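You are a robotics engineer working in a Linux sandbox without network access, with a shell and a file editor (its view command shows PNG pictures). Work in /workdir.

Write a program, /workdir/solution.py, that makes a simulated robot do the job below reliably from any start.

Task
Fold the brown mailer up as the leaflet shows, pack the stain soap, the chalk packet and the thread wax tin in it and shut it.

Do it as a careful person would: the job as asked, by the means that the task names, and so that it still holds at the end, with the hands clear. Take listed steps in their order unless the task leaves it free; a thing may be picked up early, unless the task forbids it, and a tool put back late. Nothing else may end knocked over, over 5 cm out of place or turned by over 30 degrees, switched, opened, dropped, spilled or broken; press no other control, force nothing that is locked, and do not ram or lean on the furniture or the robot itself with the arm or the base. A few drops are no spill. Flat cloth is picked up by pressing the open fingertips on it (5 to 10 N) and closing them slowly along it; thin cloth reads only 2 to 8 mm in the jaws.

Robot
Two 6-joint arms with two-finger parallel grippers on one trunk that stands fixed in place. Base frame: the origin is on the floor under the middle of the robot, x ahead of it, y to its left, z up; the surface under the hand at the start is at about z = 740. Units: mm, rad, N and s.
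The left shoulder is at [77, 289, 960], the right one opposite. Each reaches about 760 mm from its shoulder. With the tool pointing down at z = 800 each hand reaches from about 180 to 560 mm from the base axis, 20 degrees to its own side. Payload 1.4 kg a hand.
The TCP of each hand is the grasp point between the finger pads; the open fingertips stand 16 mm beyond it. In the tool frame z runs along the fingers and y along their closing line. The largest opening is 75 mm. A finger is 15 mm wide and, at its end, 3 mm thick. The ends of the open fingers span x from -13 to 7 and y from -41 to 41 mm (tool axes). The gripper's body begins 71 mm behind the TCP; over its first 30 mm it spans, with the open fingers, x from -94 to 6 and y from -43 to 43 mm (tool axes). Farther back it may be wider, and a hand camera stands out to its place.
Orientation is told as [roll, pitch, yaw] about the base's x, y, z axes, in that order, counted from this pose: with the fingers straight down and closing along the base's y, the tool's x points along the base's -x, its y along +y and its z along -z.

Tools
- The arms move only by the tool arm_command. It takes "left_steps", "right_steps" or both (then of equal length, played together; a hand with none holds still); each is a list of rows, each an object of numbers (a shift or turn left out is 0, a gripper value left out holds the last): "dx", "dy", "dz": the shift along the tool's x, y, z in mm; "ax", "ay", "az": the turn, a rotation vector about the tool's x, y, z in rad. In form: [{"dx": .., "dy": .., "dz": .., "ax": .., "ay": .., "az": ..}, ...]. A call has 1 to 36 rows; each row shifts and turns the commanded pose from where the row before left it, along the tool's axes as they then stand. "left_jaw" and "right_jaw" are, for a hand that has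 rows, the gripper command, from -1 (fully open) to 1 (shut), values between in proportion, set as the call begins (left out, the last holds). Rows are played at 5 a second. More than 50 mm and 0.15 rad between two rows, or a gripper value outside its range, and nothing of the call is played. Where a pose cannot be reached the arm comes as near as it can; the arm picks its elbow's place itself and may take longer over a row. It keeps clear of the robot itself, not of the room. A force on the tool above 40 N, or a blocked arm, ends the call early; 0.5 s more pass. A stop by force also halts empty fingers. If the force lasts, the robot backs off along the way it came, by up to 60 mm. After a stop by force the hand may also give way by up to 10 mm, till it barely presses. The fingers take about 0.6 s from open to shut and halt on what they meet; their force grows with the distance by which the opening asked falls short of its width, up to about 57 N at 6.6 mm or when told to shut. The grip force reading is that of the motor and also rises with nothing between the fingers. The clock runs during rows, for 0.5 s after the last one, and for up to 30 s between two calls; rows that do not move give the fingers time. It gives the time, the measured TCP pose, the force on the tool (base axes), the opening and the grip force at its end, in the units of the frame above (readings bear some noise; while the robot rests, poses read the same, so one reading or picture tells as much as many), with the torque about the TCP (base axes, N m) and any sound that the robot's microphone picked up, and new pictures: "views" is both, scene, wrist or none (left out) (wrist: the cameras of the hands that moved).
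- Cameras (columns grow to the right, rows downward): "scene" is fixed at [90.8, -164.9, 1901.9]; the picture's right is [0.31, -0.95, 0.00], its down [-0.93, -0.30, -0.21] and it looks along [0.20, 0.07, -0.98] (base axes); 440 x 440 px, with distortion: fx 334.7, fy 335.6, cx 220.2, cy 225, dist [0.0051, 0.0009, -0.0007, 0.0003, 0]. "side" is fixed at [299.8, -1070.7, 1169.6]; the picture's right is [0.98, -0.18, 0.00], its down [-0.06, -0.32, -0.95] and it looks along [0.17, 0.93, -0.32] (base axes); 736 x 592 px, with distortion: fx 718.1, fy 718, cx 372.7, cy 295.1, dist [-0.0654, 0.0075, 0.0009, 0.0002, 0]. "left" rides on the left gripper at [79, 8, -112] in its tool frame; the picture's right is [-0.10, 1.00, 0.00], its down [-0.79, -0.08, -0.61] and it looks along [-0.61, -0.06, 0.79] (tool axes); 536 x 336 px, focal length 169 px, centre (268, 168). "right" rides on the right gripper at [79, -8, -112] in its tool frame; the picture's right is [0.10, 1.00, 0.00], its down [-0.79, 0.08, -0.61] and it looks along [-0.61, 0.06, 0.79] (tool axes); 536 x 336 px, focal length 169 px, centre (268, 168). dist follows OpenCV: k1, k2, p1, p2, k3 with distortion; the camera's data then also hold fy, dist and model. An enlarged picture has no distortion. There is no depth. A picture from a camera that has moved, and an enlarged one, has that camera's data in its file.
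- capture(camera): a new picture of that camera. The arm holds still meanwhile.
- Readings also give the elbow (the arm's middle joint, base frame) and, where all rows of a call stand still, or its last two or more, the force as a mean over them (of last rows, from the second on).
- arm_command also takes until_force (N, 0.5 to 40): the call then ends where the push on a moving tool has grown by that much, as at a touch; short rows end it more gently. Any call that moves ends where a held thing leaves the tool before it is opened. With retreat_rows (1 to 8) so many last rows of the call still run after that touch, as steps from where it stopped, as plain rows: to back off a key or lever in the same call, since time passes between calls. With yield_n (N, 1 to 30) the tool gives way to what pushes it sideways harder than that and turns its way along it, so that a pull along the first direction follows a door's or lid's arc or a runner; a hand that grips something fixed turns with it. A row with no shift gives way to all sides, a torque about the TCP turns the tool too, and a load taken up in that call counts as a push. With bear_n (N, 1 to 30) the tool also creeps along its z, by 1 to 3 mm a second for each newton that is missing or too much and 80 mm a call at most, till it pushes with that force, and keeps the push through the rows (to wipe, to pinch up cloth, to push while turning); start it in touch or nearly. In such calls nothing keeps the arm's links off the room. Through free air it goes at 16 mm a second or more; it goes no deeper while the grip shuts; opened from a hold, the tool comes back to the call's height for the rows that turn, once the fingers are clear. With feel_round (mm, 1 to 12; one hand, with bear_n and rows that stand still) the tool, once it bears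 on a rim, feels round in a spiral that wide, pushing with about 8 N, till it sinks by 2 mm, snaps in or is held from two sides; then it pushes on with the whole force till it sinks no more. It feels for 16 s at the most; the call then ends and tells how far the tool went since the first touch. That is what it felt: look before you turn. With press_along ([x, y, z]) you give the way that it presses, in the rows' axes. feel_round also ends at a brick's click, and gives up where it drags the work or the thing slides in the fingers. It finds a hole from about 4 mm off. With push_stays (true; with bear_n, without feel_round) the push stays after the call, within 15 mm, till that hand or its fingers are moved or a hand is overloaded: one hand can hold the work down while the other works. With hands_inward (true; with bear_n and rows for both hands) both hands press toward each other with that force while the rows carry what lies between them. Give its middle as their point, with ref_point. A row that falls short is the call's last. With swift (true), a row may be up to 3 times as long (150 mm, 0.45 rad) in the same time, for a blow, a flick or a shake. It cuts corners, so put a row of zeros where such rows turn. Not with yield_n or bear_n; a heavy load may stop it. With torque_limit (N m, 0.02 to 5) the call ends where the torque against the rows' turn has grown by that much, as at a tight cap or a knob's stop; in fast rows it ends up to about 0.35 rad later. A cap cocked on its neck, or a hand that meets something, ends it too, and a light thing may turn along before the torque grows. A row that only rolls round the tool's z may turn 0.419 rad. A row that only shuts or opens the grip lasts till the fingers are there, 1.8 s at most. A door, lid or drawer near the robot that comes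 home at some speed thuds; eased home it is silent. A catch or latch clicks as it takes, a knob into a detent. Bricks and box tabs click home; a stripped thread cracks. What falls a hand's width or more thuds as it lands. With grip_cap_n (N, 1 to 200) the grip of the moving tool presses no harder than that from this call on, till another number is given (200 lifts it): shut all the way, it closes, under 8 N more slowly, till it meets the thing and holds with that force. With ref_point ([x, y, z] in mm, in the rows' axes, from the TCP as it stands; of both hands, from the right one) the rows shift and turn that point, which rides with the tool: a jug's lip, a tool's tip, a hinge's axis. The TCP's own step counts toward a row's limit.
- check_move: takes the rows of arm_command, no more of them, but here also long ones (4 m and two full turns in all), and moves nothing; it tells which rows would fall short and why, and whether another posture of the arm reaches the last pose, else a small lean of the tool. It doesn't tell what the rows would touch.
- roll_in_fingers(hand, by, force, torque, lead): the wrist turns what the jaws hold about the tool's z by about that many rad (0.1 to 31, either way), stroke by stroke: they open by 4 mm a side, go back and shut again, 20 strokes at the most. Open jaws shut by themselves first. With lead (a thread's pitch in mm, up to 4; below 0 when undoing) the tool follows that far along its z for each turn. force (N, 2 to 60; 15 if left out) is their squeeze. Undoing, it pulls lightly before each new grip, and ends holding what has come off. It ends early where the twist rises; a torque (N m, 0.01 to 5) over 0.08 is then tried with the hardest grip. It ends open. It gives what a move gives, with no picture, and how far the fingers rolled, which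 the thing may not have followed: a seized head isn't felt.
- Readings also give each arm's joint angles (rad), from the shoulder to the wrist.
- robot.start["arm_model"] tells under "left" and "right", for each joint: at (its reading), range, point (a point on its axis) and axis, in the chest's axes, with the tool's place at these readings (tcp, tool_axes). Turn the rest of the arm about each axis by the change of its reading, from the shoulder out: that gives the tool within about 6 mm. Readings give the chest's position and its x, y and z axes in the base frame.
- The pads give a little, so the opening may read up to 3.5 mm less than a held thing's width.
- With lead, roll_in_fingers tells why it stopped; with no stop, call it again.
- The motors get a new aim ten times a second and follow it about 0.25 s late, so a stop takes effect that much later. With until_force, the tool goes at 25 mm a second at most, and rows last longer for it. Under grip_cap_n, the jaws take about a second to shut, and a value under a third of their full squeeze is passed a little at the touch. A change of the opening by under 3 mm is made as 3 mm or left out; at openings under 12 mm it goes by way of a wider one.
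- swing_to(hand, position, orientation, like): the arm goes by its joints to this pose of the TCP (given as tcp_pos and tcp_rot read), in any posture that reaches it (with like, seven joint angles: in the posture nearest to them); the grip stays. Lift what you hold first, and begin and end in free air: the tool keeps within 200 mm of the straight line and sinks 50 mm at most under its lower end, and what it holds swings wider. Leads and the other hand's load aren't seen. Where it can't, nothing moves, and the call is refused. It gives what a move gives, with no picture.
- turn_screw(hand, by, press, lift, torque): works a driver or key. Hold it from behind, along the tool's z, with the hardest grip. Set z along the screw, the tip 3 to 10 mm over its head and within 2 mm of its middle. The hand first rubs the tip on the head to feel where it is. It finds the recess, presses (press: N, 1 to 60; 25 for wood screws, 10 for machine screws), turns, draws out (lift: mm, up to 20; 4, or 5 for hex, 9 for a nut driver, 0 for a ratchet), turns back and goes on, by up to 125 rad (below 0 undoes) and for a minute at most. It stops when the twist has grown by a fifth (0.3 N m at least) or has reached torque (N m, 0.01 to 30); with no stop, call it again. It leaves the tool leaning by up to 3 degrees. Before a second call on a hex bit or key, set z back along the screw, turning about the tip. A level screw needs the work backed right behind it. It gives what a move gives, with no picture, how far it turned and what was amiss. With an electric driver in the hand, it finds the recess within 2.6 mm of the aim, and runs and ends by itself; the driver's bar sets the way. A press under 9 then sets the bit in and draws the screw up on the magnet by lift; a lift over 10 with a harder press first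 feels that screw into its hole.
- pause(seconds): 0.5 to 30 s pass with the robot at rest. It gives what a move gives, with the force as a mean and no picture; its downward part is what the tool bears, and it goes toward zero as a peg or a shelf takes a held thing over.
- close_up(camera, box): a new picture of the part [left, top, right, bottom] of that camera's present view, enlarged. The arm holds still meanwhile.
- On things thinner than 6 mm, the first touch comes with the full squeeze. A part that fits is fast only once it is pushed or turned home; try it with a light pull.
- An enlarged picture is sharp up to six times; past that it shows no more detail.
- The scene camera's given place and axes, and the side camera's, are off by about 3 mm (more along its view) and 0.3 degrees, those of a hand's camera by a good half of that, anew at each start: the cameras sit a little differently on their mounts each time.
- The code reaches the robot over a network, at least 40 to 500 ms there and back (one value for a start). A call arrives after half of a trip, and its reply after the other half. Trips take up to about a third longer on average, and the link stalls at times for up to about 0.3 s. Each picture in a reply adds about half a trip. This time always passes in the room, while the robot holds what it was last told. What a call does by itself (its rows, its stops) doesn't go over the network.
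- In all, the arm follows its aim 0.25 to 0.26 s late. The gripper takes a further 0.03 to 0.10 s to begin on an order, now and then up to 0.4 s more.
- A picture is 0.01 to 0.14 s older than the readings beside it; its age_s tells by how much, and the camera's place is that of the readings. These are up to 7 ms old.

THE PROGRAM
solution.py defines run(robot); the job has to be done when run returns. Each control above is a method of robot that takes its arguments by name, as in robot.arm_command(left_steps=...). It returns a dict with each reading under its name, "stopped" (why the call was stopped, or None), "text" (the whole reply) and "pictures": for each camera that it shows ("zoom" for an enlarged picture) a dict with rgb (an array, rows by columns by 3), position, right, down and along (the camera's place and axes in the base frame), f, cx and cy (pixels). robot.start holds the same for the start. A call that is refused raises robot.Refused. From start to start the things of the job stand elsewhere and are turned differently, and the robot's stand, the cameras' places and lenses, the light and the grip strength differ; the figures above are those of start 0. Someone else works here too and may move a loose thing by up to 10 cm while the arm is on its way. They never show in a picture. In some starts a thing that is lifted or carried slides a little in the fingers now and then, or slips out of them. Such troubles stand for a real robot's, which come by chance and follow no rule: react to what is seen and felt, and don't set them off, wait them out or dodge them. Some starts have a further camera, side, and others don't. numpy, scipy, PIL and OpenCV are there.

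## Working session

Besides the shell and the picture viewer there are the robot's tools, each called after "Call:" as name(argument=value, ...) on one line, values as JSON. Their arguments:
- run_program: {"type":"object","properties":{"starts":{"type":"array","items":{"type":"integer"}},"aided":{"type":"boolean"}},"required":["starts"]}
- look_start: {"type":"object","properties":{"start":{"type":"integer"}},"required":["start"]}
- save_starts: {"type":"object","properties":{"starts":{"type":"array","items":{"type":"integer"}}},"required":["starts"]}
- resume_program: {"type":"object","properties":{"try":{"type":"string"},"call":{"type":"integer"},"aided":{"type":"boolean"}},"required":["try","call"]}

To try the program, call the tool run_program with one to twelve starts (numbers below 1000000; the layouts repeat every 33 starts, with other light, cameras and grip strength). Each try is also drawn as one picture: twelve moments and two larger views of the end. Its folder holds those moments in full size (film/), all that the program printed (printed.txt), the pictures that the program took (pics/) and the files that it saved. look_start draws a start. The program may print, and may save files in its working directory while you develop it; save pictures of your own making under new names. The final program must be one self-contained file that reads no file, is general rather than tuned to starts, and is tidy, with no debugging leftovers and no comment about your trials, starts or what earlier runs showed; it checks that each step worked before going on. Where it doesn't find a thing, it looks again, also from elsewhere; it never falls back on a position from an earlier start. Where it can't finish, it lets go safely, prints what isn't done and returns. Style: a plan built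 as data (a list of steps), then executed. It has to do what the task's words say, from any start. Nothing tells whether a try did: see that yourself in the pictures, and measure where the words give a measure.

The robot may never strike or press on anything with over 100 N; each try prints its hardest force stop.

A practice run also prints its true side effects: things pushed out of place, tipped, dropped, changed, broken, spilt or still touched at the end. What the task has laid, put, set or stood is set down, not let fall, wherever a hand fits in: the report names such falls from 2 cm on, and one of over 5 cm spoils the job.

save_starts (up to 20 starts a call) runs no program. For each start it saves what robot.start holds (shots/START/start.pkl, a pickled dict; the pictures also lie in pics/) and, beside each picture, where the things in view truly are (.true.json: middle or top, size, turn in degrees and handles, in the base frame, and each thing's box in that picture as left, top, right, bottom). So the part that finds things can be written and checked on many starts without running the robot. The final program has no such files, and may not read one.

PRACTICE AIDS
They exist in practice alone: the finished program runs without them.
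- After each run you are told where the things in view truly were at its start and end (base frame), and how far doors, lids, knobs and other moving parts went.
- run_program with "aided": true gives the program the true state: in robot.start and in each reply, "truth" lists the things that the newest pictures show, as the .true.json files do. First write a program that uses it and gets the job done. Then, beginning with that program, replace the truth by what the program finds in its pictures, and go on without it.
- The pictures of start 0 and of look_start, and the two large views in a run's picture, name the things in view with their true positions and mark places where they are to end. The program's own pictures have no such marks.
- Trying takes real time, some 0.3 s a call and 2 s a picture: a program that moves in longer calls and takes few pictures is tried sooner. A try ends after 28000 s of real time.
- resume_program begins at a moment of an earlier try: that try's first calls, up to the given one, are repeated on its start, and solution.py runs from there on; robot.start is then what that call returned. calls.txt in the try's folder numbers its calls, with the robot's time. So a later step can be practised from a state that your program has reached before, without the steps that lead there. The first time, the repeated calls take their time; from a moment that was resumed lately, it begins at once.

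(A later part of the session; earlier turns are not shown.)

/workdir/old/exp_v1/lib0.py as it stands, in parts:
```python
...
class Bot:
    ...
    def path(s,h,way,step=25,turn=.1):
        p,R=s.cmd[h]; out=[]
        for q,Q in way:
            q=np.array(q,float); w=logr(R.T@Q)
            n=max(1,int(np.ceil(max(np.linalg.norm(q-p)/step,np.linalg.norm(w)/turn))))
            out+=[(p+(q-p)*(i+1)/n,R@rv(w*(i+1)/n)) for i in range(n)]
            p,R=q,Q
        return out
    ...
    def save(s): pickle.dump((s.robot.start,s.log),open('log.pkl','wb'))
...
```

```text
truly, at the start (base frame, mm): brown mailer middle [360.0, -90.0, 741.0], turned 161.0 degrees; stain soap middle [240.0, 327.0, 749.0], turned -109.0 degrees; brown mailer inside top [359.0, -94.0, 743.0], turned 161.0 degrees; chalk packet middle [497.0, 311.0, 748.0], turned 46.0 degrees; thread wax tin middle [214.0, -458.0, 748.0], turned 87.0 degrees; brown mailer right front ear middle [270.0, 41.0, 741.0], turned to -0.0 degrees (shut 90.0, open 0.0); brown mailer front wall middle [391.0, 1.0, 741.0], turned to 0.0 degrees (shut 90.0, open 0.0); brown mailer back wall middle [329.0, -181.0, 741.0], turned to -0.0 degrees (shut 90.0, open 0.0); brown mailer right outer wall middle [230.0, -45.0, 741.0], turned to 0.0 degrees (shut 90.0, open 0.0); brown mailer right back ear middle [209.0, -138.0, 741.0], turned to 0.0 degrees (shut 90.0, open 0.0); brown mailer right wall top middle [194.0, -33.0, 741.0], turned to 0.0 degrees (shut 90.0, open 0.0); brown mailer right inner wall middle [159.0, -21.0, 741.0], turned to 0.0 degrees (shut 90.0, open 0.0); brown mailer lid middle [299.0, -270.0, 741.0], turned to -0.0 degrees (shut 90.0, open 0.0); brown mailer right lid wing middle [187.0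, -233.0, 741.0], turned to 0.0 degrees (shut 90.0, open 0.0); brown mailer left front ear middle [512.0, -41.0, 741.0], turned to -0.0 degrees (shut 90.0, open 0.0); brown mailer left back ear middle [450.0, -221.0, 741.0], turned to 0.0 degrees (shut 90.0, open 0.0)
truly, at the end (base frame, mm): brown mailer middle [384.0, 9.0, 741.0], turned -91.0 degrees; stain soap middle [389.0, 68.0, 752.0], turned 177.0 degrees; brown mailer inside top [388.0, 9.0, 743.0], turned -91.0 degrees; chalk packet middle [366.0, 8.0, 751.0], turned 89.0 degrees; thread wax tin middle [406.0, -47.0, 751.0], turned -167.0 degrees; brown mailer left wall top middle [386.0, 109.0, 811.0], turned to 90.2 degrees (shut 90.0, open 0.0); brown mailer right wall top middle [383.0, -92.0, 811.0], turned to 86.9 degrees (shut 90.0, open 0.0); brown mailer left front ear middle [351.0, 109.0, 775.0], turned to 89.5 degrees (shut 90.0, open 0.0); brown mailer left outer wall middle [386.0, 112.0, 776.0], turned to 89.6 degrees (shut 90.0, open 0.0); brown mailer left lid wing middle [387.0, 100.0, 782.0], turned to 91.1 degrees (shut 90.0, open 0.0); brown mailer left inner wall middle [385.0, 105.0, 776.0], turned to 89.2 degrees (shut 90.0, open 0.0); brown mailer right front ear middle [349.0, -91.0, 775.0], turned to 89.5 degrees (shut 90.0, open 0.0); brown mailer right outer wall middle [383.0, -95.0, 776.0], turned to 89.6 degrees (shut 90.0, open 0.0); brown mailer right lid wing middle [384.0, -83.0, 782.0], turned to 90.6 degrees (shut 90.0, open 0.0); brown mailer right inner wall middle [383.0, -88.0, 777.0], turned to 92.4 degrees (shut 90.0, open 0.0); brown mailer left back ear middle [419.0, 108.0, 774.0], turned to 89.6 degrees (shut 90.0, open 0.0)
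truly, parts that move: brown mailer right front ear turns from 90 (shut) to 0 (open) degrees: -0 at the start, -15.9 to 155.7 on the way, 89.5 at the end; brown mailer front wall turns from 90 (shut) to 0 (open) degrees: 0 at the start, -1.6 to 142.3 on the way, 89.5 at the end; brown mailer back wall turns from 90 (shut) to 0 (open) degrees: -0 at the start, -0.2 to 145.4 on the way, 90.8 at the end; brown mailer right outer wall turns from 90 (shut) to 0 (open) degrees: 0 at the start, -0.1 to 90.5 on the way, 89.6 at the end; brown mailer right back ear turns from 90 (shut) to 0 (open) degrees: 0 at the start, -21.4 to 155.5 on the way, 89.6 at the end; brown mailer right wall top turns from 90 (shut) to 0 (open) degrees: 0 at the start, -0.5 to 97.7 on the way, 86.9 at the end; brown mailer right inner wall turns from 90 (shut) to 0 (open) degrees: 0 at the start, 0 to 110 on the way, 92.4 at the end; brown mailer lid turns from 90 (shut) to 0 (open) degrees: -0 at the start, -10.9 to 91.4 on the way, 91.4 at the end
Trouble at 'clear the table round the blank': the stain soap is not between the fingers.
Trouble at 'clear the table round the blank': the chalk packet is not between the fingers.
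Trouble at 'fold the right ears in': the right front ear stands at 78 degrees.
Trouble at 'roll the right side wall in': the right side wall does not fold shut.
The mailer is folded, packed and shut.

start 134: the program ran to its end; ended at 1177 s after 704 calls; force stops 0; side effects: none; picture: runs/150_start134/film.png
truly, at the start (base frame, mm): brown mailer middle [409.0, -183.0, 741.0], turned 52.0 degrees; stain soap middle [437.0, 227.0, 749.0], turned 172.0 degrees; brown mailer inside top [406.0, -180.0, 743.0], turned 52.0 degrees; chalk packet middle [579.0, 302.0, 748.0], turned 102.0 degrees; thread wax tin middle [587.0, -401.0, 748.0], turned -72.0 degrees; brown mailer right lid wing middle [330.0, 27.0, 741.0], turned to 0.0 degrees (shut 90.0, open 0.0); brown mailer tuck flap middle [186.0, -11.0, 741.0], turned to -0.0 degrees (shut 90.0, open 0.0); brown mailer lid middle [258.0, -66.0, 741.0], turned to -0.0 degrees (shut 90.0, open 0.0); brown mailer left back ear middle [256.0, -226.0, 741.0], turned to 0.0 degrees (shut 90.0, open 0.0); brown mailer left outer wall middle [324.0, -292.0, 741.0], turned to 0.0 degrees (shut 90.0, open 0.0); brown mailer back wall middle [333.0, -124.0, 741.0], turned to -0.0 degrees (shut 90.0, open 0.0); brown mailer right back ear middle [412.0, -24.0, 741.0], turned to 0.0 degrees (shut 90.0, open 0.0); brown mailer left wall top middle [301.0, -322.0, 741.0], turned to 0.0 degrees (shut 90.0, open 0.0); brown mailer left inner wall middle [279.0, -352.0, 741.0], turned to 0.0 degrees (shut 90.0, open 0.0); brown mailer left front ear middle [406.0, -342.0, 741.0], turned to -0.0 degrees (shut 90.0, open 0.0); brown mailer left lid wing middle [186.0, -159.0, 741.0], turned to 0.0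 degrees (shut 90.0, open 0.0)
truly, at the end (base frame, mm): brown mailer middle [380.0, -5.0, 741.0], turned -88.0 degrees; stain soap middle [381.0, 55.0, 752.0], turned 178.0 degrees; brown mailer inside top [384.0, -5.0, 743.0], turned -88.0 degrees; chalk packet middle [362.0, -7.0, 751.0], turned 92.0 degrees; thread wax tin middle [411.0, -59.0, 751.0], turned -61.0 degrees; brown mailer left wall top middle [376.0, 95.0, 811.0], turned to 89.7 degrees (shut 90.0, open 0.0); brown mailer right wall top middle [384.0, -105.0, 811.0], turned to 89.5 degrees (shut 90.0, open 0.0); brown mailer right front ear middle [350.0, -106.0, 775.0], turned to 89.5 degrees (shut 90.0, open 0.0); brown mailer left front ear middle [342.0, 94.0, 775.0], turned to 89.5 degrees (shut 90.0, open 0.0); brown mailer left outer wall middle [376.0, 98.0, 776.0], turned to 89.6 degrees (shut 90.0, open 0.0); brown mailer right outer wall middle [384.0, -109.0, 776.0], turned to 89.6 degrees (shut 90.0, open 0.0); brown mailer left lid wing middle [378.0, 87.0, 782.0], turned to 90.2 degrees (shut 90.0, open 0.0); brown mailer right lid wing middle [385.0, -97.0, 782.0], turned to 89.7 degrees (shut 90.0, open 0.0); brown mailer left inner wall middle [377.0, 91.0, 777.0], turned to 89.7 degrees (shut 90.0, open 0.0); brown mailer right inner wall middle [384.0, -101.0, 777.0], turned to 89.9 degrees (shut 90.0, open 0.0); brown mailer left back ear middle [410.0, 96.0, 774.0], turned to 89.6 degrees (shut 90.0, open 0.0)
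truly, parts that move: brown mailer right lid wing turns from 90 (shut) to 0 (open) degrees: 0 at the start, 0 to 168.4 on the way, 89.7 at the end; brown mailer tuck flap turns from 90 (shut) to 0 (open) degrees: -0 at the start, -0.3 to 118.5 on the way, 88.3 at the end; brown mailer lid turns from 90 (shut) to 0 (open) degrees: -0 at the start, -11.6 to 91.3 on the way, 91.3 at the end; brown mailer left back ear turns from 90 (shut) to 0 (open) degrees: 0 at the start, -24.1 to 157.7 on the way, 89.6 at the end; brown mailer left outer wall turns from 90 (shut) to 0 (open) degrees: 0 at the start, -0.1 to 90.4 on the way, 89.6 at the end; brown mailer back wall turns from 90 (shut) to 0 (open) degrees: -0 at the start, -0.1 to 146.3 on the way, 90.9 at the end; brown mailer right back ear turns from 90 (shut) to 0 (open) degrees: 0 at the start, -24.1 to 159.3 on the way, 89.6 at the end; brown mailer left wall top turns from 90 (shut) to 0 (open) degrees: 0 at the start, -0.1 to 98.6 on the way, 89.7 at the end
Trouble at 'pack the stain soap': the stain soap is not between the fingers.
The mailer is folded, packed and shut.

start 135: the program ran to its end; ended at 1576 s after 744 calls; force stops 0; side effects: none; picture: runs/150_start135/film.png
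truly, at the start (base frame, mm): brown mailer middle [394.0, -89.0, 741.0], turned -73.0 degrees; stain soap middle [460.0, 206.0, 749.0], turned 148.0 degrees; brown mailer inside top [398.0, -87.0, 743.0], turned -73.0 degrees; chalk packet middle [447.0, 302.0, 748.0], turned -146.0 degrees; thread wax tin middle [330.0, -350.0, 748.0], turned 95.0 degrees; brown mailer left inner wall middle [333.0, 116.0, 741.0], turned to 0.0 degrees (shut 90.0, open 0.0); brown mailer left wall top middle [343.0, 80.0, 741.0], turned to 0.0 degrees (shut 90.0, open 0.0); brown mailer left outer wall middle [354.0, 44.0, 741.0], turned to 0.0 degrees (shut 90.0, open 0.0); brown mailer front wall middle [302.0, -116.0, 741.0], turned to 0.0 degrees (shut 90.0, open 0.0); brown mailer right front ear middle [340.0, -238.0, 741.0], turned to -0.0 degrees (shut 90.0, open 0.0); brown mailer left front ear middle [267.0, 7.0, 741.0], turned to -0.0 degrees (shut 90.0, open 0.0); brown mailer left back ear middle [448.0, 61.0, 741.0], turned to 0.0 degrees (shut 90.0, open 0.0); brown mailer right outer wall middle [433.0, -221.0, 741.0], turned to 0.0 degrees (shut 90.0, open 0.0); brown mailer right wall top middle [444.0, -257.0, 741.0], turned to 0.0 degrees (shut 90.0, open 0.0); brown mailer right inner wall middle [455.0, -293.0, 741.0], turned to 0.0 degrees (shut 90.0, open 0.0); brown mailer left lid wing middle [543.0, 79.0, 741.0], turned to 0.0 degrees (shut 90.0, open 0.0)
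truly, at the end (base frame, mm): brown mailer middle [380.0, -6.0, 741.0], turned -85.0 degrees; stain soap middle [377.0, 52.0, 752.0], turned -176.0 degrees; brown mailer inside top [384.0, -6.0, 743.0], turned -85.0 degrees; chalk packet middle [362.0, -8.0, 751.0], turned -176.0 degrees; thread wax tin middle [414.0, -57.0, 751.0], turned 169.0 degrees; brown mailer left wall top middle [372.0, 94.0, 810.0], turned to 90.5 degrees (shut 90.0, open 0.0); brown mailer right wall top middle [389.0, -106.0, 811.0], turned to 89.3 degrees (shut 90.0, open 0.0); brown mailer right front ear middle [354.0, -109.0, 775.0], turned to 89.5 degrees (shut 90.0, open 0.0); brown mailer left front ear middle [338.0, 91.0, 775.0], turned to 89.5 degrees (shut 90.0, open 0.0); brown mailer left outer wall middle [372.0, 97.0, 776.0], turned to 89.6 degrees (shut 90.0, open 0.0); brown mailer right outer wall middle [389.0, -109.0, 776.0], turned to 89.6 degrees (shut 90.0, open 0.0); brown mailer left lid wing middle [374.0, 85.0, 782.0], turned to 91.4 degrees (shut 90.0, open 0.0); brown mailer right lid wing middle [389.0, -97.0, 782.0], turned to 91.7 degrees (shut 90.0, open 0.0); brown mailer left inner wall middle [372.0, 90.0, 776.0], turned to 88.9 degrees (shut 90.0, open 0.0); brown mailer right inner wall middle [388.0, -102.0, 777.0], turned to 90.1 degrees (shut 90.0, open 0.0); brown mailer left back ear middle [405.0, 96.0, 774.0], turned to 89.6 degrees (shut 90.0, open 0.0)
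truly, parts that move: brown mailer left inner wall turns from 90 (shut) to 0 (open) degrees: 0 at the start, -0.1 to 107 on the way, 88.9 at the end; brown mailer left wall top turns from 90 (shut) to 0 (open) degrees: 0 at the start, 0 to 98.7 on the way, 90.5 at the end; brown mailer left outer wall turns from 90 (shut) to 0 (open) degrees: 0 at the start, -0.7 to 90.5 on the way, 89.6 at the end; brown mailer front wall turns from 90 (shut) to 0 (open) degrees: 0 at the start, -2.2 to 142.4 on the way, 89.3 at the end; brown mailer right front ear turns from 90 (shut) to 0 (open) degrees: -0 at the start, -16.1 to 155.4 on the way, 89.5 at the end; brown mailer left front ear turns from 90 (shut) to 0 (open) degrees: -0 at the start, -16.1 to 156.3 on the way, 89.5 at the end; brown mailer left back ear turns from 90 (shut) to 0 (open) degrees: 0 at the start, -22.6 to 164 on the way, 89.6 at the end; brown mailer right outer wall turns from 90 (shut) to 0 (open) degrees: 0 at the start, -0.1 to 90.6 on the way, 89.6 at the end
Trouble at 'fold the right ears in': the right front ear stands at 72 degrees.
Trouble at 'fold the left ears in': the left front ear stands at 74 degrees.
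Trouble at 'pack the stain soap': the stain soap is not between the fingers.
The mailer is folded, packed and shut.

start 136: the program ran to its end; ended at 1271 s after 705 calls; force stops 0; side effects: none; picture: runs/150_start136/film.png
truly, at the start (base frame, mm): brown mailer middle [373.0, -85.0, 741.0], turned 43.0 degrees; stain soap middle [427.0, 324.0, 749.0], turned 34.0 degrees; brown mailer inside top [370.0, -82.0, 743.0], turned 43.0 degrees; chalk packet middle [478.0, 156.0, 748.0], turned -163.0 degrees; thread wax tin middle [558.0, -440.0, 748.0], turned 34.0 degrees; brown mailer left outer wall middle [272.0, -180.0, 741.0], turned to 0.0 degrees (shut 90.0, open 0.0); brown mailer left wall top middle [244.0, -206.0, 741.0], turned to 0.0 degrees (shut 90.0, open 0.0); brown mailer left back ear middle [215.0, -104.0, 741.0], turned to 0.0 degrees (shut 90.0, open 0.0); brown mailer left front ear middle [345.0, -241.0, 741.0], turned to -0.0 degrees (shut 90.0, open 0.0); brown mailer back wall middle [307.0, -15.0, 741.0], turned to -0.0 degrees (shut 90.0, open 0.0); brown mailer lid middle [242.0, 54.0, 741.0], turned to -0.0 degrees (shut 90.0, open 0.0); brown mailer left inner wall middle [217.0, -231.0, 741.0], turned to 0.0 degrees (shut 90.0, open 0.0); brown mailer front wall middle [438.0, -155.0, 741.0], turned to 0.0 degrees (shut 90.0, open 0.0); brown mailer right lid wing middle [328.0, 135.0, 741.0], turned to 0.0 degrees (shut 90.0, open 0.0); brown mailer tuck flap middle [180.0, 120.0, 741.0], turned to -0.0 degrees (shut 90.0, open 0.0); brown mailer left lid wing middle [156.0, -27.0, 741.0], turned to 0.0 degrees (shut 90.0, open 0.0)
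truly, at the end (base frame, mm): brown mailer middle [387.0, 8.0, 741.0], turned -89.0 degrees; stain soap middle [388.0, 66.0, 752.0], turned -1.0 degrees; brown mailer inside top [391.0, 8.0, 743.0], turned -89.0 degrees; chalk packet middle [371.0, 7.0, 751.0], turned -179.0 degrees; thread wax tin middle [411.0, -46.0, 751.0], turned 51.0 degrees; brown mailer left wall top middle [385.0, 109.0, 811.0], turned to 89.6 degrees (shut 90.0, open 0.0); brown mailer right wall top middle [388.0, -92.0, 811.0], turned to 89.6 degrees (shut 90.0, open 0.0); brown mailer left front ear middle [351.0, 108.0, 775.0], turned to 89.5 degrees (shut 90.0, open 0.0); brown mailer left outer wall middle [385.0, 112.0, 776.0], turned to 89.6 degrees (shut 90.0, open 0.0); brown mailer left lid wing middle [386.0, 100.0, 782.0], turned to 91.4 degrees (shut 90.0, open 0.0); brown mailer right front ear middle [354.0, -92.0, 775.0], turned to 89.5 degrees (shut 90.0, open 0.0); brown mailer left inner wall middle [385.0, 105.0, 777.0], turned to 89.8 degrees (shut 90.0, open 0.0); brown mailer right outer wall middle [388.0, -95.0, 776.0], turned to 89.6 degrees (shut 90.0, open 0.0); brown mailer right lid wing middle [389.0, -83.0, 782.0], turned to 90.3 degrees (shut 90.0, open 0.0); brown mailer right inner wall middle [388.0, -88.0, 777.0], turned to 89.8 degrees (shut 90.0, open 0.0); brown mailer left back ear middle [418.0, 109.0, 774.0], turned to 89.6 degrees (shut 90.0, open 0.0)
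truly, parts that move: brown mailer left outer wall turns from 90 (shut) to 0 (open) degrees: 0 at the start, -0.3 to 90.4 on the way, 89.6 at the end; brown mailer left wall top turns from 90 (shut) to 0 (open) degrees: 0 at the start, 0 to 98.3 on the way, 89.6 at the end; brown mailer left back ear turns from 90 (shut) to 0 (open) degrees: 0 at the start, -23.2 to 156.4 on the way, 89.6 at the end; brown mailer left front ear turns from 90 (shut) to 0 (open) degrees: -0 at the start, -16.7 to 154.9 on the way, 89.5 at the end; brown mailer back wall turns from 90 (shut) to 0 (open) degrees: -0 at the start, -0.1 to 146 on the way, 90.7 at the end; brown mailer lid turns from 90 (shut) to 0 (open) degrees: -0 at the start, -12.1 to 91.5 on the way, 91.4 at the end; brown mailer left inner wall turns from 90 (shut) to 0 (open) degrees: 0 at the start, -0.1 to 109.7 on the way, 89.8 at the end; brown mailer front wall turns from 90 (shut) to 0 (open) degrees: 0 at the start, -0.5 to 142.5 on the way, 89.4 at the end
Trouble at 'clear the table round the blank': the stain soap is not between the fingers.
The mailer is folded, packed and shut.

start 137: the program ran to its end; ended at 1246 s after 714 calls; force stops 0; side effects: none; picture: runs/150_start137/film.png
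truly, at the start (base frame, mm): brown mailer middle [363.0, 83.0, 741.0], turned -95.0 degrees; stain soap middle [247.0, 310.0, 749.0], turned 161.0 degrees; brown mailer inside top [367.0, 83.0, 743.0], turned -95.0 degrees; chalk packet middle [417.0, 389.0, 748.0], turned -141.0 degrees; thread wax tin middle [329.0, -319.0, 748.0], turned -90.0 degrees; brown mailer right front ear middle [257.0, -35.0, 741.0], turned to -0.0 degrees (shut 90.0, open 0.0); brown mailer left front ear middle [280.0, 219.0, 741.0], turned to -0.0 degrees (shut 90.0, open 0.0); brown mailer right outer wall middle [350.0, -54.0, 741.0], turned to 0.0 degrees (shut 90.0, open 0.0); brown mailer right wall top middle [346.0, -92.0, 741.0], turned to 0.0 degrees (shut 90.0, open 0.0); brown mailer left wall top middle [379.0, 258.0, 741.0], turned to 0.0 degrees (shut 90.0, open 0.0); brown mailer left outer wall middle [375.0, 221.0, 741.0], turned to 0.0 degrees (shut 90.0, open 0.0); brown mailer right inner wall middle [343.0, -129.0, 741.0], turned to 0.0 degrees (shut 90.0, open 0.0); brown mailer left inner wall middle [382.0, 295.0, 741.0], turned to 0.0 degrees (shut 90.0, open 0.0); brown mailer front wall middle [267.0, 92.0, 741.0], turned to 0.0 degrees (shut 90.0, open 0.0); brown mailer right back ear middle [445.0, -53.0, 741.0], turned to 0.0 degrees (shut 90.0, open 0.0); brown mailer left back ear middle [469.0, 201.0, 741.0], turned to 0.0 degrees (shut 90.0, open 0.0)
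truly, at the end (base frame, mm): brown mailer middle [364.0, -2.0, 741.0], turned -89.0 degrees; stain soap middle [364.0, 54.0, 752.0], turned 179.0 degrees; brown mailer inside top [368.0, -2.0, 743.0], turned -89.0 degrees; chalk packet middle [349.0, -3.0, 751.0], turned -179.0 degrees; thread wax tin middle [395.0, -57.0, 751.0], turned -85.0 degrees; brown mailer left wall top middle [362.0, 98.0, 810.0], turned to 90.5 degrees (shut 90.0, open 0.0); brown mailer right wall top middle [366.0, -103.0, 811.0], turned to 89.5 degrees (shut 90.0, open 0.0); brown mailer left front ear middle [327.0, 97.0, 775.0], turned to 89.5 degrees (shut 90.0, open 0.0); brown mailer left outer wall middle [362.0, 101.0, 776.0], turned to 89.6 degrees (shut 90.0, open 0.0); brown mailer left lid wing middle [363.0, 90.0, 782.0], turned to 90.1 degrees (shut 90.0, open 0.0); brown mailer left inner wall middle [362.0, 94.0, 776.0], turned to 88.9 degrees (shut 90.0, open 0.0); brown mailer right outer wall middle [366.0, -106.0, 776.0], turned to 89.6 degrees (shut 90.0, open 0.0); brown mailer right lid wing middle [367.0, -94.0, 782.0], turned to 90.2 degrees (shut 90.0, open 0.0); brown mailer right inner wall middle [366.0, -99.0, 777.0], turned to 89.9 degrees (shut 90.0, open 0.0); brown mailer left back ear middle [395.0, 98.0, 774.0], turned to 89.6 degrees (shut 90.0, open 0.0); brown mailer lid middle [365.0, -2.0, 808.0], turned to 91.5 degrees (shut 90.0, open 0.0)
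truly, parts that move: brown mailer right front ear turns from 90 (shut) to 0 (open) degrees: -0 at the start, -13.6 to 153.2 on the way, 89.5 at the end; brown mailer left front ear turns from 90 (shut) to 0 (open) degrees: -0 at the start, -13.6 to 152.9 on the way, 89.5 at the end; brown mailer right outer wall turns from 90 (shut) to 0 (open) degrees: 0 at the start, -0.1 to 90.4 on the way, 89.6 at the end; brown mailer right wall top turns from 90 (shut) to 0 (open) degrees: 0 at the start, -0.5 to 98 on the way, 89.5 at the end; brown mailer left wall top turns from 90 (shut) to 0 (open) degrees: 0 at the start, 0 to 98.5 on the way, 90.5 at the end; brown mailer left outer wall turns from 90 (shut) to 0 (open) degrees: 0 at the start, -0.1 to 90.4 on the way, 89.6 at the end; brown mailer right inner wall turns from 90 (shut) to 0 (open) degrees: 0 at the start, -0.1 to 110.1 on the way, 89.9 at the end; brown mailer left inner wall turns from 90 (shut) to 0 (open) degrees: 0 at the start, -0.2 to 111.5 on the way, 88.9 at the end
Trouble at 'pack the chalk packet': the chalk packet is not between the fingers.
The mailer is folded, packed and shut.

start 138: the program ran to its end; ended at 1473 s after 707 calls; force stops 0; side effects: none; picture: runs/150_start138/film.png
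truly, at the start (base frame, mm): brown mailer middle [452.0, -28.0, 741.0], turned -61.0 degrees; stain soap middle [403.0, 330.0, 749.0], turned 48.0 degrees; brown mailer inside top [455.0, -26.0, 743.0], turned -61.0 degrees; chalk packet middle [503.0, 390.0, 748.0], turned 120.0 degrees; thread wax tin middle [458.0, -347.0, 748.0], turned -39.0 degrees; brown mailer left inner wall middle [348.0, 158.0, 741.0], turned to 0.0 degrees (shut 90.0, open 0.0); brown mailer front wall middle [368.0, -75.0, 741.0], turned to 0.0 degrees (shut 90.0, open 0.0); brown mailer left wall top middle [366.0, 125.0, 741.0], turned to 0.0 degrees (shut 90.0, open 0.0); brown mailer left outer wall middle [384.0, 92.0, 741.0], turned to 0.0 degrees (shut 90.0, open 0.0); brown mailer right front ear middle [432.0, -186.0, 741.0], turned to -0.0 degrees (shut 90.0, open 0.0); brown mailer left back ear middle [472.0, 129.0, 741.0], turned to 0.0 degrees (shut 90.0, open 0.0); brown mailer left front ear middle [307.0, 37.0, 741.0], turned to -0.0 degrees (shut 90.0, open 0.0); brown mailer right outer wall middle [519.0, -149.0, 741.0], turned to 0.0 degrees (shut 90.0, open 0.0); brown mailer left lid wing middle [561.0, 168.0, 741.0], turned to 0.0 degrees (shut 90.0, open 0.0); brown mailer right wall top middle [538.0, -182.0, 741.0], turned to 0.0 degrees (shut 90.0, open 0.0); brown mailer back wall middle [536.0, 19.0, 741.0], turned to -0.0 degrees (shut 90.0, open 0.0)
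truly, at the end (base frame, mm): brown mailer middle [380.0, 10.0, 741.0], turned -87.0 degrees; stain soap middle [379.0, 68.0, 752.0], turned 0.0 degrees; brown mailer inside top [384.0, 10.0, 743.0], turned -87.0 degrees; chalk packet middle [364.0, 8.0, 751.0], turned 94.0 degrees; thread wax tin middle [411.0, -42.0, 751.0], turned -29.0 degrees; brown mailer left wall top middle [375.0, 110.0, 810.0], turned to 90.5 degrees (shut 90.0, open 0.0); brown mailer right wall top middle [386.0, -90.0, 811.0], turned to 87.9 degrees (shut 90.0, open 0.0); brown mailer left front ear middle [341.0, 108.0, 775.0], turned to 89.7 degrees (shut 90.0, open 0.0); brown mailer left outer wall middle [375.0, 113.0, 776.0], turned to 89.6 degrees (shut 90.0, open 0.0); brown mailer left lid wing middle [377.0, 101.0, 782.0], turned to 91.3 degrees (shut 90.0, open 0.0); brown mailer left inner wall middle [375.0, 106.0, 776.0], turned to 88.9 degrees (shut 90.0, open 0.0); brown mailer right front ear middle [352.0, -92.0, 775.0], turned to 89.5 degrees (shut 90.0, open 0.0); brown mailer left back ear middle [408.0, 111.0, 774.0], turned to 90.0 degrees (shut 90.0, open 0.0); brown mailer right outer wall middle [386.0, -94.0, 776.0], turned to 89.6 degrees (shut 90.0, open 0.0); brown mailer right lid wing middle [387.0, -82.0, 782.0], turned to 91.0 degrees (shut 90.0, open 0.0); brown mailer right inner wall middle [386.0, -87.0, 777.0], turned to 91.5 degrees (shut 90.0, open 0.0)
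truly, parts that move: brown mailer left inner wall turns from 90 (shut) to 0 (open) degrees: 0 at the start, -0.1 to 111.8 on the way, 88.9 at the end; brown mailer front wall turns from 90 (shut) to 0 (open) degrees: 0 at the start, -0.3 to 141.1 on the way, 89.5 at the end; brown mailer left wall top turns from 90 (shut) to 0 (open) degrees: 0 at the start, 0 to 99.3 on the way, 90.5 at the end; brown mailer left outer wall turns from 90 (shut) to 0 (open) degrees: 0 at the start, -0.1 to 90.4 on the way, 89.6 at the end; brown mailer right front ear turns from 90 (shut) to 0 (open) degrees: -0 at the start, -12.6 to 153.2 on the way, 89.5 at the end; brown mailer left back ear turns from 90 (shut) to 0 (open) degrees: 0 at the start, -22 to 159.5 on the way, 90 at the end; brown mailer left front ear turns from 90 (shut) to 0 (open) degrees: -0 at the start, -12.6 to 152.2 on the way, 89.7 at the end; brown mailer right outer wall turns from 90 (shut) to 0 (open) degrees: 0 at the start, -0.1 to 90.5 on the way, 89.6 at the end
Trouble at 'roll the right side wall in': the right side wall does not fold shut.
The mailer is folded, packed and shut.

start 172: the program ran to its end; ended at 1211 s after 713 calls; force stops 0; side effects: none; picture: runs/150_start172/film.png
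truly, at the start (base frame, mm): brown mailer middle [486.0, 77.0, 741.0], turned -136.0 degrees; stain soap middle [474.0, 332.0, 749.0], turned 1.0 degrees; brown mailer inside top [489.0, 74.0, 743.0], turned -136.0 degrees; chalk packet middle [742.0, 310.0, 748.0], turned 130.0 degrees; thread wax tin middle [441.0, -304.0, 748.0], turned -101.0 degrees; brown mailer right inner wall middle [332.0, -71.0, 741.0], turned to 0.0 degrees (shut 90.0, open 0.0); brown mailer right wall top middle [359.0, -45.0, 741.0], turned to 0.0 degrees (shut 90.0, open 0.0); brown mailer right outer wall middle [387.0, -19.0, 741.0], turned to 0.0 degrees (shut 90.0, open 0.0); brown mailer right front ear middle [329.0, 57.0, 741.0], turned to -0.0 degrees (shut 90.0, open 0.0); brown mailer front wall middle [420.0, 146.0, 741.0], turned to 0.0 degrees (shut 90.0, open 0.0); brown mailer right back ear middle [460.0, -80.0, 741.0], turned to 0.0 degrees (shut 90.0, open 0.0); brown mailer left front ear middle [513.0, 233.0, 741.0], turned to -0.0 degrees (shut 90.0, open 0.0); brown mailer right lid wing middle [533.0, -143.0, 741.0], turned to 0.0 degrees (shut 90.0, open 0.0); brown mailer back wall middle [553.0, 7.0, 741.0], turned to -0.0 degrees (shut 90.0, open 0.0); brown mailer left outer wall middle [586.0, 172.0, 741.0], turned to 0.0 degrees (shut 90.0, open 0.0); brown mailer lid middle [618.0, -61.0, 741.0], turned to -0.0 degrees (shut 90.0, open 0.0)
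truly, at the end (base frame, mm): brown mailer middle [390.0, -5.0, 741.0], turned -88.0 degrees; stain soap middle [392.0, 55.0, 752.0], turned -3.0 degrees; brown mailer inside top [394.0, -4.0, 743.0], turned -88.0 degrees; chalk packet middle [370.0, -5.0, 751.0], turned 90.0 degrees; thread wax tin middle [421.0, -57.0, 751.0], turned -96.0 degrees; brown mailer right wall top middle [394.0, -105.0, 811.0], turned to 89.7 degrees (shut 90.0, open 0.0); brown mailer left wall top middle [386.0, 96.0, 810.0], turned to 90.4 degrees (shut 90.0, open 0.0); brown mailer right front ear middle [360.0, -106.0, 775.0], turned to 89.5 degrees (shut 90.0, open 0.0); brown mailer left front ear middle [352.0, 94.0, 775.0], turned to 89.5 degrees (shut 90.0, open 0.0); brown mailer right outer wall middle [394.0, -108.0, 776.0], turned to 89.6 degrees (shut 90.0, open 0.0); brown mailer right lid wing middle [395.0, -97.0, 782.0], turned to 89.7 degrees (shut 90.0, open 0.0); brown mailer right inner wall middle [394.0, -101.0, 777.0], turned to 89.7 degrees (shut 90.0, open 0.0); brown mailer left outer wall middle [386.0, 99.0, 776.0], turned to 89.6 degrees (shut 90.0, open 0.0); brown mailer left lid wing middle [388.0, 87.0, 782.0], turned to 90.2 degrees (shut 90.0, open 0.0); brown mailer left inner wall middle [386.0, 92.0, 776.0], turned to 89.0 degrees (shut 90.0, open 0.0); brown mailer right back ear middle [427.0, -103.0, 774.0], turned to 89.6 degrees (shut 90.0, open 0.0)
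truly, parts that move: brown mailer right inner wall turns from 90 (shut) to 0 (open) degrees: 0 at the start, -0.1 to 110.3 on the way, 89.7 at the end; brown mailer right wall top turns from 90 (shut) to 0 (open) degrees: 0 at the start, -0.5 to 94.7 on the way, 89.7 at the end; brown mailer right outer wall turns from 90 (shut) to 0 (open) degrees: 0 at the start, -0.1 to 90.4 on the way, 89.6 at the end; brown mailer right front ear turns from 90 (shut) to 0 (open) degrees: -0 at the start, -14.8 to 151.5 on the way, 89.5 at the end; brown mailer front wall turns from 90 (shut) to 0 (open) degrees: 0 at the start, -2.5 to 142.1 on the way, 89.5 at the end; brown mailer right back ear turns from 90 (shut) to 0 (open) degrees: 0 at the start, -20.6 to 154.8 on the way, 89.6 at the end; brown mailer left front ear turns from 90 (shut) to 0 (open) degrees: -0 at the start, -14.8 to 154.8 on the way, 89.5 at the end; brown mailer right lid wing turns from 90 (shut) to 0 (open) degrees: 0 at the start, 0 to 168.6 on the way, 89.7 at the end
The mailer is folded, packed and shut.
```

```bash
cd /workdir && ls runs/150_start135 && python3 - <<'E'
import glob, os
from PIL import Image, ImageDraw
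ds=sorted(glob.glob('runs/150_start*'))
ims=[]
for d in ds:
    ps=sorted(glob.glob(d+'/pics/*.png'))
    print(d, [os.path.basename(p) for p in ps[-3:]])
    ims.append((d,ps[-3:]))
H=180
out=Image.new('RGB',(1520,H*6))
for k,(d,ps) in enumerate(ims):
    x=(k%2)*760
    for p in ps:
        i=Image.open(p).convert('RGB'); i=i.resize((int(i.width*H/i.height),H))
        out.paste(i,(x,(k//2)*H)); x+=i.width
    ImageDraw.Draw(out).text(((k%2)*760+3,(k//2)*H+3),d[9:],fill='yellow')
out.save('v/a.png')
E
```

```text
calls.txt
film
film.png
pics
printed.txt
solution.py
runs/150_start132 ['767_zoom.png', '768_zoom.png', '769_zoom.png']
runs/150_start133 ['889_zoom.png', '890_zoom.png', '891_zoom.png']
runs/150_start134 ['757_zoom.png', '758_zoom.png', '759_zoom.png']
runs/150_start135 ['806_zoom.png', '807_zoom.png', '808_zoom.png']
runs/150_start136 ['759_zoom.png', '760_zoom.png', '761_zoom.png']
runs/150_start137 ['769_zoom.png', '770_zoom.png', '771_zoom.png']
runs/150_start138 ['765_zoom.png', '766_zoom.png', '767_zoom.png']
runs/150_start172 ['767_zoom.png', '768_zoom.png', '769_zoom.png']
runs/150_start94 ['794_zoom.png', '795_zoom.png', '796_zoom.png']
runs/150_start95 ['853_zoom.png', '854_zoom.png', '855_zoom.png']
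runs/150_start96 ['807_zoom.png', '808_zoom.png', '809_zoom.png']
runs/150_start97 ['749_zoom.png', '750_zoom.png', '751_zoom.png']
```

View /workdir/v/a.png

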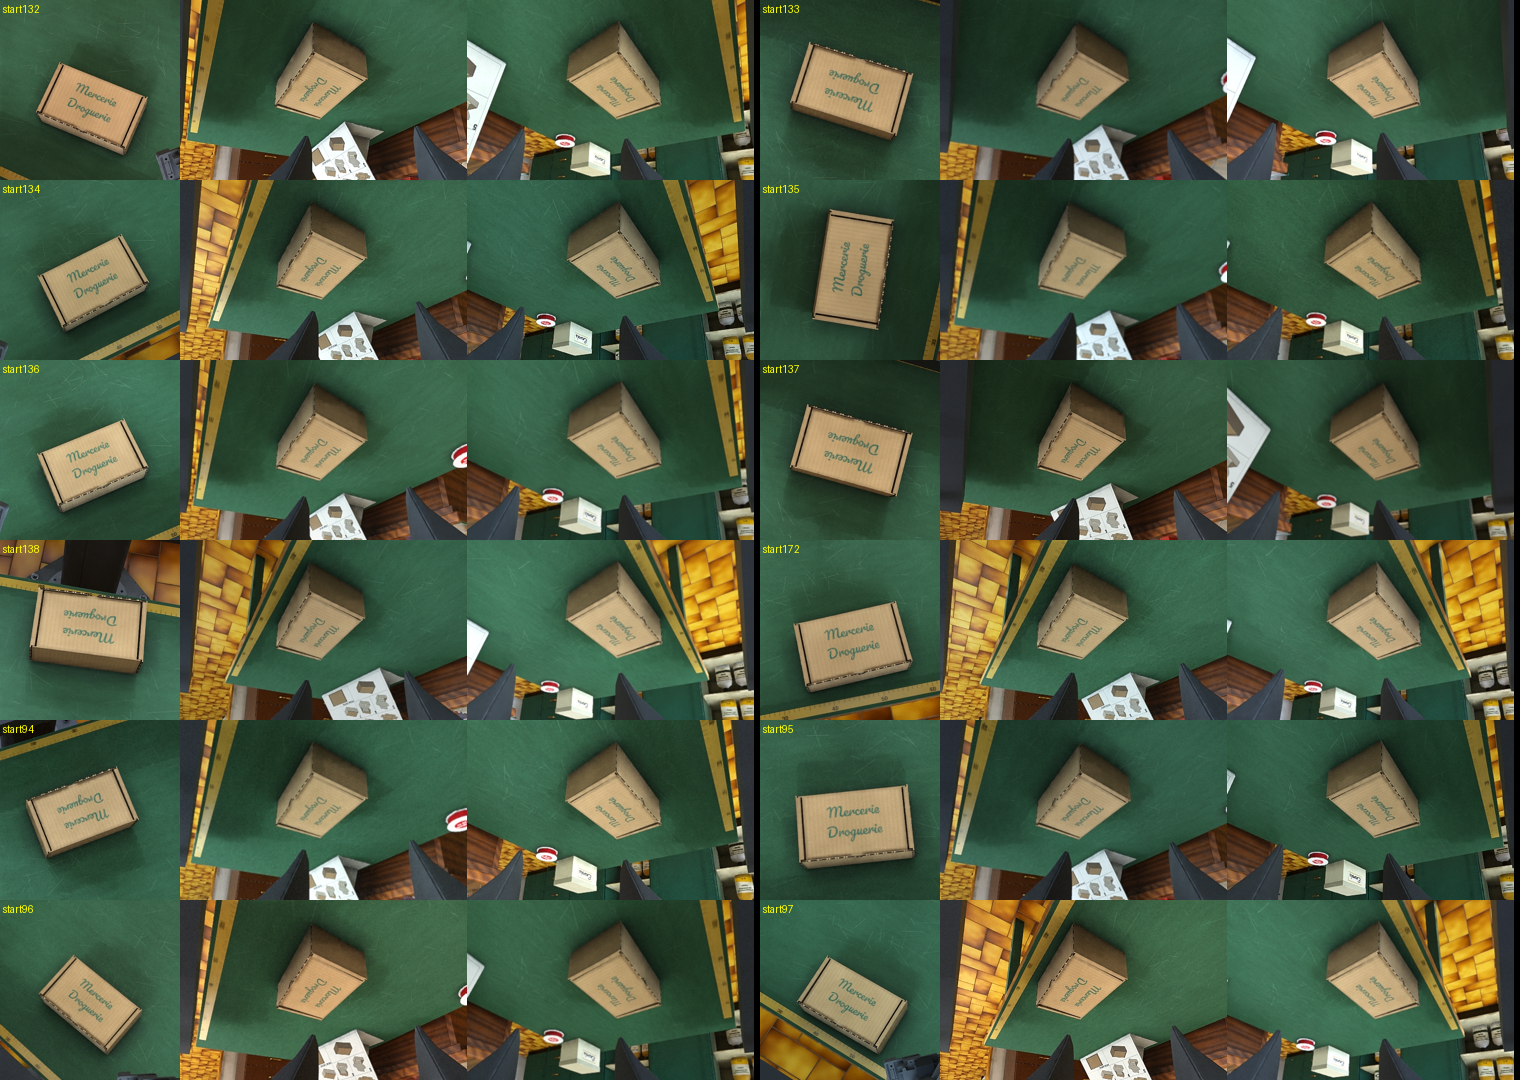

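Call:
run_program(starts=[140,174,142,176,144,145,146,147,148,150,184,413], aided=false)

```text
start 140: the program ran to its end; ended at 1200 s after 665 calls; force stops 0; side effects: none; picture: runs/151_start140/film.png
truly, at the start (base frame, mm): brown mailer middle [464.0, 85.0, 741.0], turned -173.0 degrees; stain soap middle [312.0, 346.0, 749.0], turned 93.0 degrees; brown mailer inside top [464.0, 81.0, 743.0], turned -173.0 degrees; chalk packet middle [407.0, 336.0, 748.0], turned 89.0 degrees; thread wax tin middle [413.0, -359.0, 748.0], turned 96.0 degrees; brown mailer right back ear middle [348.0, -24.0, 741.0], turned to 0.0 degrees (shut 90.0, open 0.0); brown mailer right inner wall middle [252.0, 60.0, 741.0], turned to 0.0 degrees (shut 90.0, open 0.0); brown mailer right wall top middle [289.0, 65.0, 741.0], turned to 0.0 degrees (shut 90.0, open 0.0); brown mailer right outer wall middle [327.0, 69.0, 741.0], turned to 0.0 degrees (shut 90.0, open 0.0); brown mailer right lid wing middle [369.0, -118.0, 741.0], turned to 0.0 degrees (shut 90.0, open 0.0); brown mailer right front ear middle [326.0, 164.0, 741.0], turned to -0.0 degrees (shut 90.0, open 0.0); brown mailer back wall middle [475.0, -10.0, 741.0], turned to -0.0 degrees (shut 90.0, open 0.0); brown mailer lid middle [486.0, -104.0, 741.0], turned to -0.0 degrees (shut 90.0, open 0.0); brown mailer front wall middle [453.0, 180.0, 741.0], turned to 0.0 degrees (shut 90.0, open 0.0); brown mailer tuck flap middle [497.0, -194.0, 741.0], turned to -0.0 degrees (shut 90.0, open 0.0); brown mailer left back ear middle [602.0, 6.0, 741.0], turned to 0.0 degrees (shut 90.0, open 0.0)
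truly, at the end (base frame, mm): brown mailer middle [376.0, -2.0, 741.0], turned -91.0 degrees; stain soap middle [380.0, 56.0, 752.0], turned -4.0 degrees; brown mailer inside top [380.0, -3.0, 743.0], turned -91.0 degrees; chalk packet middle [363.0, -5.0, 751.0], turned 89.0 degrees; thread wax tin middle [404.0, -60.0, 751.0], turned 103.0 degrees; brown mailer left wall top middle [378.0, 98.0, 811.0], turned to 90.0 degrees (shut 90.0, open 0.0); brown mailer right wall top middle [374.0, -103.0, 811.0], turned to 89.8 degrees (shut 90.0, open 0.0); brown mailer left front ear middle [344.0, 98.0, 775.0], turned to 89.5 degrees (shut 90.0, open 0.0); brown mailer right front ear middle [340.0, -102.0, 775.0], turned to 89.5 degrees (shut 90.0, open 0.0); brown mailer left outer wall middle [378.0, 101.0, 776.0], turned to 89.6 degrees (shut 90.0, open 0.0); brown mailer left lid wing middle [379.0, 89.0, 782.0], turned to 90.6 degrees (shut 90.0, open 0.0); brown mailer left inner wall middle [378.0, 94.0, 777.0], turned to 89.4 degrees (shut 90.0, open 0.0); brown mailer right outer wall middle [374.0, -106.0, 776.0], turned to 89.6 degrees (shut 90.0, open 0.0); brown mailer right lid wing middle [375.0, -94.0, 782.0], turned to 90.4 degrees (shut 90.0, open 0.0); brown mailer right inner wall middle [374.0, -99.0, 777.0], turned to 89.6 degrees (shut 90.0, open 0.0); brown mailer left back ear middle [411.0, 97.0, 774.0], turned to 89.6 degrees (shut 90.0, open 0.0)
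truly, parts that move: brown mailer right back ear turns from 90 (shut) to 0 (open) degrees: 0 at the start, -23.8 to 150.6 on the way, 89.6 at the end; brown mailer right inner wall turns from 90 (shut) to 0 (open) degrees: 0 at the start, -0.1 to 111.8 on the way, 89.6 at the end; brown mailer right wall top turns from 90 (shut) to 0 (open) degrees: 0 at the start, -0.5 to 98.9 on the way, 89.8 at the end; brown mailer right outer wall turns from 90 (shut) to 0 (open) degrees: 0 at the start, -0.1 to 90.4 on the way, 89.6 at the end; brown mailer right lid wing turns from 90 (shut) to 0 (open) degrees: 0 at the start, 0 to 168.2 on the way, 90.4 at the end; brown mailer right front ear turns from 90 (shut) to 0 (open) degrees: -0 at the start, -9.7 to 154.4 on the way, 89.5 at the end; brown mailer back wall turns from 90 (shut) to 0 (open) degrees: -0 at the start, -0 to 146.2 on the way, 90.7 at the end; brown mailer lid turns from 90 (shut) to 0 (open) degrees: -0 at the start, -11.7 to 91.5 on the way, 91.5 at the end
The mailer is folded, packed and shut.

start 174: the program ran to its end; ended at 1302 s after 682 calls; force stops 0; side effects: none; picture: runs/151_start174/film.png
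truly, at the start (base frame, mm): brown mailer middle [463.0, -65.0, 741.0], turned 36.0 degrees; stain soap middle [492.0, 253.0, 749.0], turned 1.0 degrees; brown mailer inside top [460.0, -62.0, 743.0], turned 36.0 degrees; chalk packet middle [386.0, 314.0, 748.0], turned -15.0 degrees; thread wax tin middle [598.0, -419.0, 748.0], turned 142.0 degrees; brown mailer left wall top middle [321.0, -169.0, 741.0], turned to 0.0 degrees (shut 90.0, open 0.0); brown mailer left outer wall middle [351.0, -146.0, 741.0], turned to 0.0 degrees (shut 90.0, open 0.0); brown mailer tuck flap middle [297.0, 162.0, 741.0], turned to -0.0 degrees (shut 90.0, open 0.0); brown mailer left inner wall middle [290.0, -190.0, 741.0], turned to 0.0 degrees (shut 90.0, open 0.0); brown mailer left back ear middle [304.0, -64.0, 741.0], turned to 0.0 degrees (shut 90.0, open 0.0); brown mailer lid middle [351.0, 89.0, 741.0], turned to -0.0 degrees (shut 90.0, open 0.0); brown mailer right lid wing middle [446.0, 159.0, 741.0], turned to 0.0 degrees (shut 90.0, open 0.0); brown mailer left front ear middle [415.0, -217.0, 741.0], turned to -0.0 degrees (shut 90.0, open 0.0); brown mailer left lid wing middle [255.0, 20.0, 741.0], turned to 0.0 degrees (shut 90.0, open 0.0); brown mailer back wall middle [406.0, 13.0, 741.0], turned to -0.0 degrees (shut 90.0, open 0.0); brown mailer right back ear middle [510.0, 86.0, 741.0], turned to 0.0 degrees (shut 90.0, open 0.0)
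truly, at the end (base frame, mm): brown mailer middle [389.0, 2.0, 741.0], turned -88.0 degrees; stain soap middle [391.0, 59.0, 752.0], turned 1.0 degrees; brown mailer inside top [393.0, 2.0, 743.0], turned -88.0 degrees; chalk packet middle [375.0, 0.0, 751.0], turned 1.0 degrees; thread wax tin middle [424.0, -52.0, 751.0], turned 154.0 degrees; brown mailer right wall top middle [393.0, -98.0, 810.0], turned to 90.9 degrees (shut 90.0, open 0.0); brown mailer left wall top middle [386.0, 102.0, 811.0], turned to 89.9 degrees (shut 90.0, open 0.0); brown mailer right front ear middle [359.0, -99.0, 775.0], turned to 89.5 degrees (shut 90.0, open 0.0); brown mailer left front ear middle [352.0, 101.0, 775.0], turned to 89.8 degrees (shut 90.0, open 0.0); brown mailer right outer wall middle [393.0, -102.0, 776.0], turned to 89.6 degrees (shut 90.0, open 0.0); brown mailer right lid wing middle [394.0, -90.0, 782.0], turned to 90.9 degrees (shut 90.0, open 0.0); brown mailer right inner wall middle [393.0, -94.0, 776.0], turned to 88.5 degrees (shut 90.0, open 0.0); brown mailer left outer wall middle [386.0, 105.0, 776.0], turned to 89.6 degrees (shut 90.0, open 0.0); brown mailer left lid wing middle [387.0, 93.0, 782.0], turned to 91.9 degrees (shut 90.0, open 0.0); brown mailer left inner wall middle [386.0, 98.0, 777.0], turned to 89.5 degrees (shut 90.0, open 0.0); brown mailer right back ear middle [426.0, -97.0, 774.0], turned to 89.6 degrees (shut 90.0, open 0.0)
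truly, parts that move: brown mailer left wall top turns from 90 (shut) to 0 (open) degrees: 0 at the start, -0.1 to 98.5 on the way, 89.9 at the end; brown mailer left outer wall turns from 90 (shut) to 0 (open) degrees: 0 at the start, -0.1 to 90.4 on the way, 89.6 at the end; brown mailer tuck flap turns from 90 (shut) to 0 (open) degrees: -0 at the start, -0 to 116.1 on the way, 88.4 at the end; brown mailer left inner wall turns from 90 (shut) to 0 (open) degrees: 0 at the start, -0.1 to 110.2 on the way, 89.5 at the end; brown mailer left back ear turns from 90 (shut) to 0 (open) degrees: 0 at the start, -21.8 to 158.3 on the way, 89.9 at the end; brown mailer lid turns from 90 (shut) to 0 (open) degrees: -0 at the start, -10.9 to 91.2 on the way, 91.2 at the end; brown mailer right lid wing turns from 90 (shut) to 0 (open) degrees: 0 at the start, 0 to 168.4 on the way, 90.9 at the end; brown mailer left front ear turns from 90 (shut) to 0 (open) degrees: -0 at the start, -13.4 to 156.1 on the way, 89.8 at the end
The mailer is folded, packed and shut.

start 142: the program ran to its end; ended at 1210 s after 713 calls; force stops 0; side effects: none; picture: runs/151_start142/film.png
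truly, at the start (base frame, mm): brown mailer middle [356.0, -152.0, 741.0], turned -81.0 degrees; stain soap middle [274.0, 190.0, 749.0], turned -127.0 degrees; brown mailer inside top [360.0, -152.0, 743.0], turned -81.0 degrees; chalk packet middle [461.0, 257.0, 748.0], turned -2.0 degrees; thread wax tin middle [445.0, -458.0, 748.0], turned -133.0 degrees; brown mailer left inner wall middle [322.0, 58.0, 741.0], turned to 0.0 degrees (shut 90.0, open 0.0); brown mailer left wall top middle [328.0, 21.0, 741.0], turned to 0.0 degrees (shut 90.0, open 0.0); brown mailer front wall middle [261.0, -167.0, 741.0], turned to 0.0 degrees (shut 90.0, open 0.0); brown mailer left outer wall middle [334.0, -16.0, 741.0], turned to 0.0 degrees (shut 90.0, open 0.0); brown mailer right outer wall middle [378.0, -289.0, 741.0], turned to 0.0 degrees (shut 90.0, open 0.0); brown mailer right front ear middle [282.0, -293.0, 741.0], turned to -0.0 degrees (shut 90.0, open 0.0); brown mailer left front ear middle [242.0, -41.0, 741.0], turned to -0.0 degrees (shut 90.0, open 0.0); brown mailer right wall top middle [384.0, -326.0, 741.0], turned to 0.0 degrees (shut 90.0, open 0.0); brown mailer back wall middle [451.0, -137.0, 741.0], turned to -0.0 degrees (shut 90.0, open 0.0); brown mailer right back ear middle [469.0, -263.0, 741.0], turned to 0.0 degrees (shut 90.0, open 0.0); brown mailer right inner wall middle [389.0, -363.0, 741.0], turned to 0.0 degrees (shut 90.0, open 0.0)
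truly, at the end (base frame, mm): brown mailer middle [368.0, 15.0, 741.0], turned -91.0 degrees; stain soap middle [368.0, 74.0, 752.0], turned 177.0 degrees; brown mailer inside top [372.0, 15.0, 743.0], turned -91.0 degrees; chalk packet middle [351.0, 17.0, 751.0], turned -2.0 degrees; thread wax tin middle [396.0, -40.0, 751.0], turned -114.0 degrees; brown mailer left wall top middle [371.0, 115.0, 810.0], turned to 91.1 degrees (shut 90.0, open 0.0); brown mailer right wall top middle [366.0, -85.0, 811.0], turned to 89.5 degrees (shut 90.0, open 0.0); brown mailer left front ear middle [336.0, 116.0, 775.0], turned to 89.6 degrees (shut 90.0, open 0.0); brown mailer left outer wall middle [371.0, 119.0, 776.0], turned to 89.6 degrees (shut 90.0, open 0.0); brown mailer left lid wing middle [372.0, 107.0, 782.0], turned to 90.4 degrees (shut 90.0, open 0.0); brown mailer left inner wall middle [371.0, 112.0, 776.0], turned to 88.3 degrees (shut 90.0, open 0.0); brown mailer right front ear middle [332.0, -84.0, 775.0], turned to 89.5 degrees (shut 90.0, open 0.0); brown mailer right outer wall middle [366.0, -88.0, 776.0], turned to 89.6 degrees (shut 90.0, open 0.0); brown mailer right lid wing middle [368.0, -77.0, 782.0], turned to 90.4 degrees (shut 90.0, open 0.0); brown mailer right inner wall middle [366.0, -81.0, 777.0], turned to 89.9 degrees (shut 90.0, open 0.0); brown mailer left back ear middle [404.0, 115.0, 774.0], turned to 89.6 degrees (shut 90.0, open 0.0)
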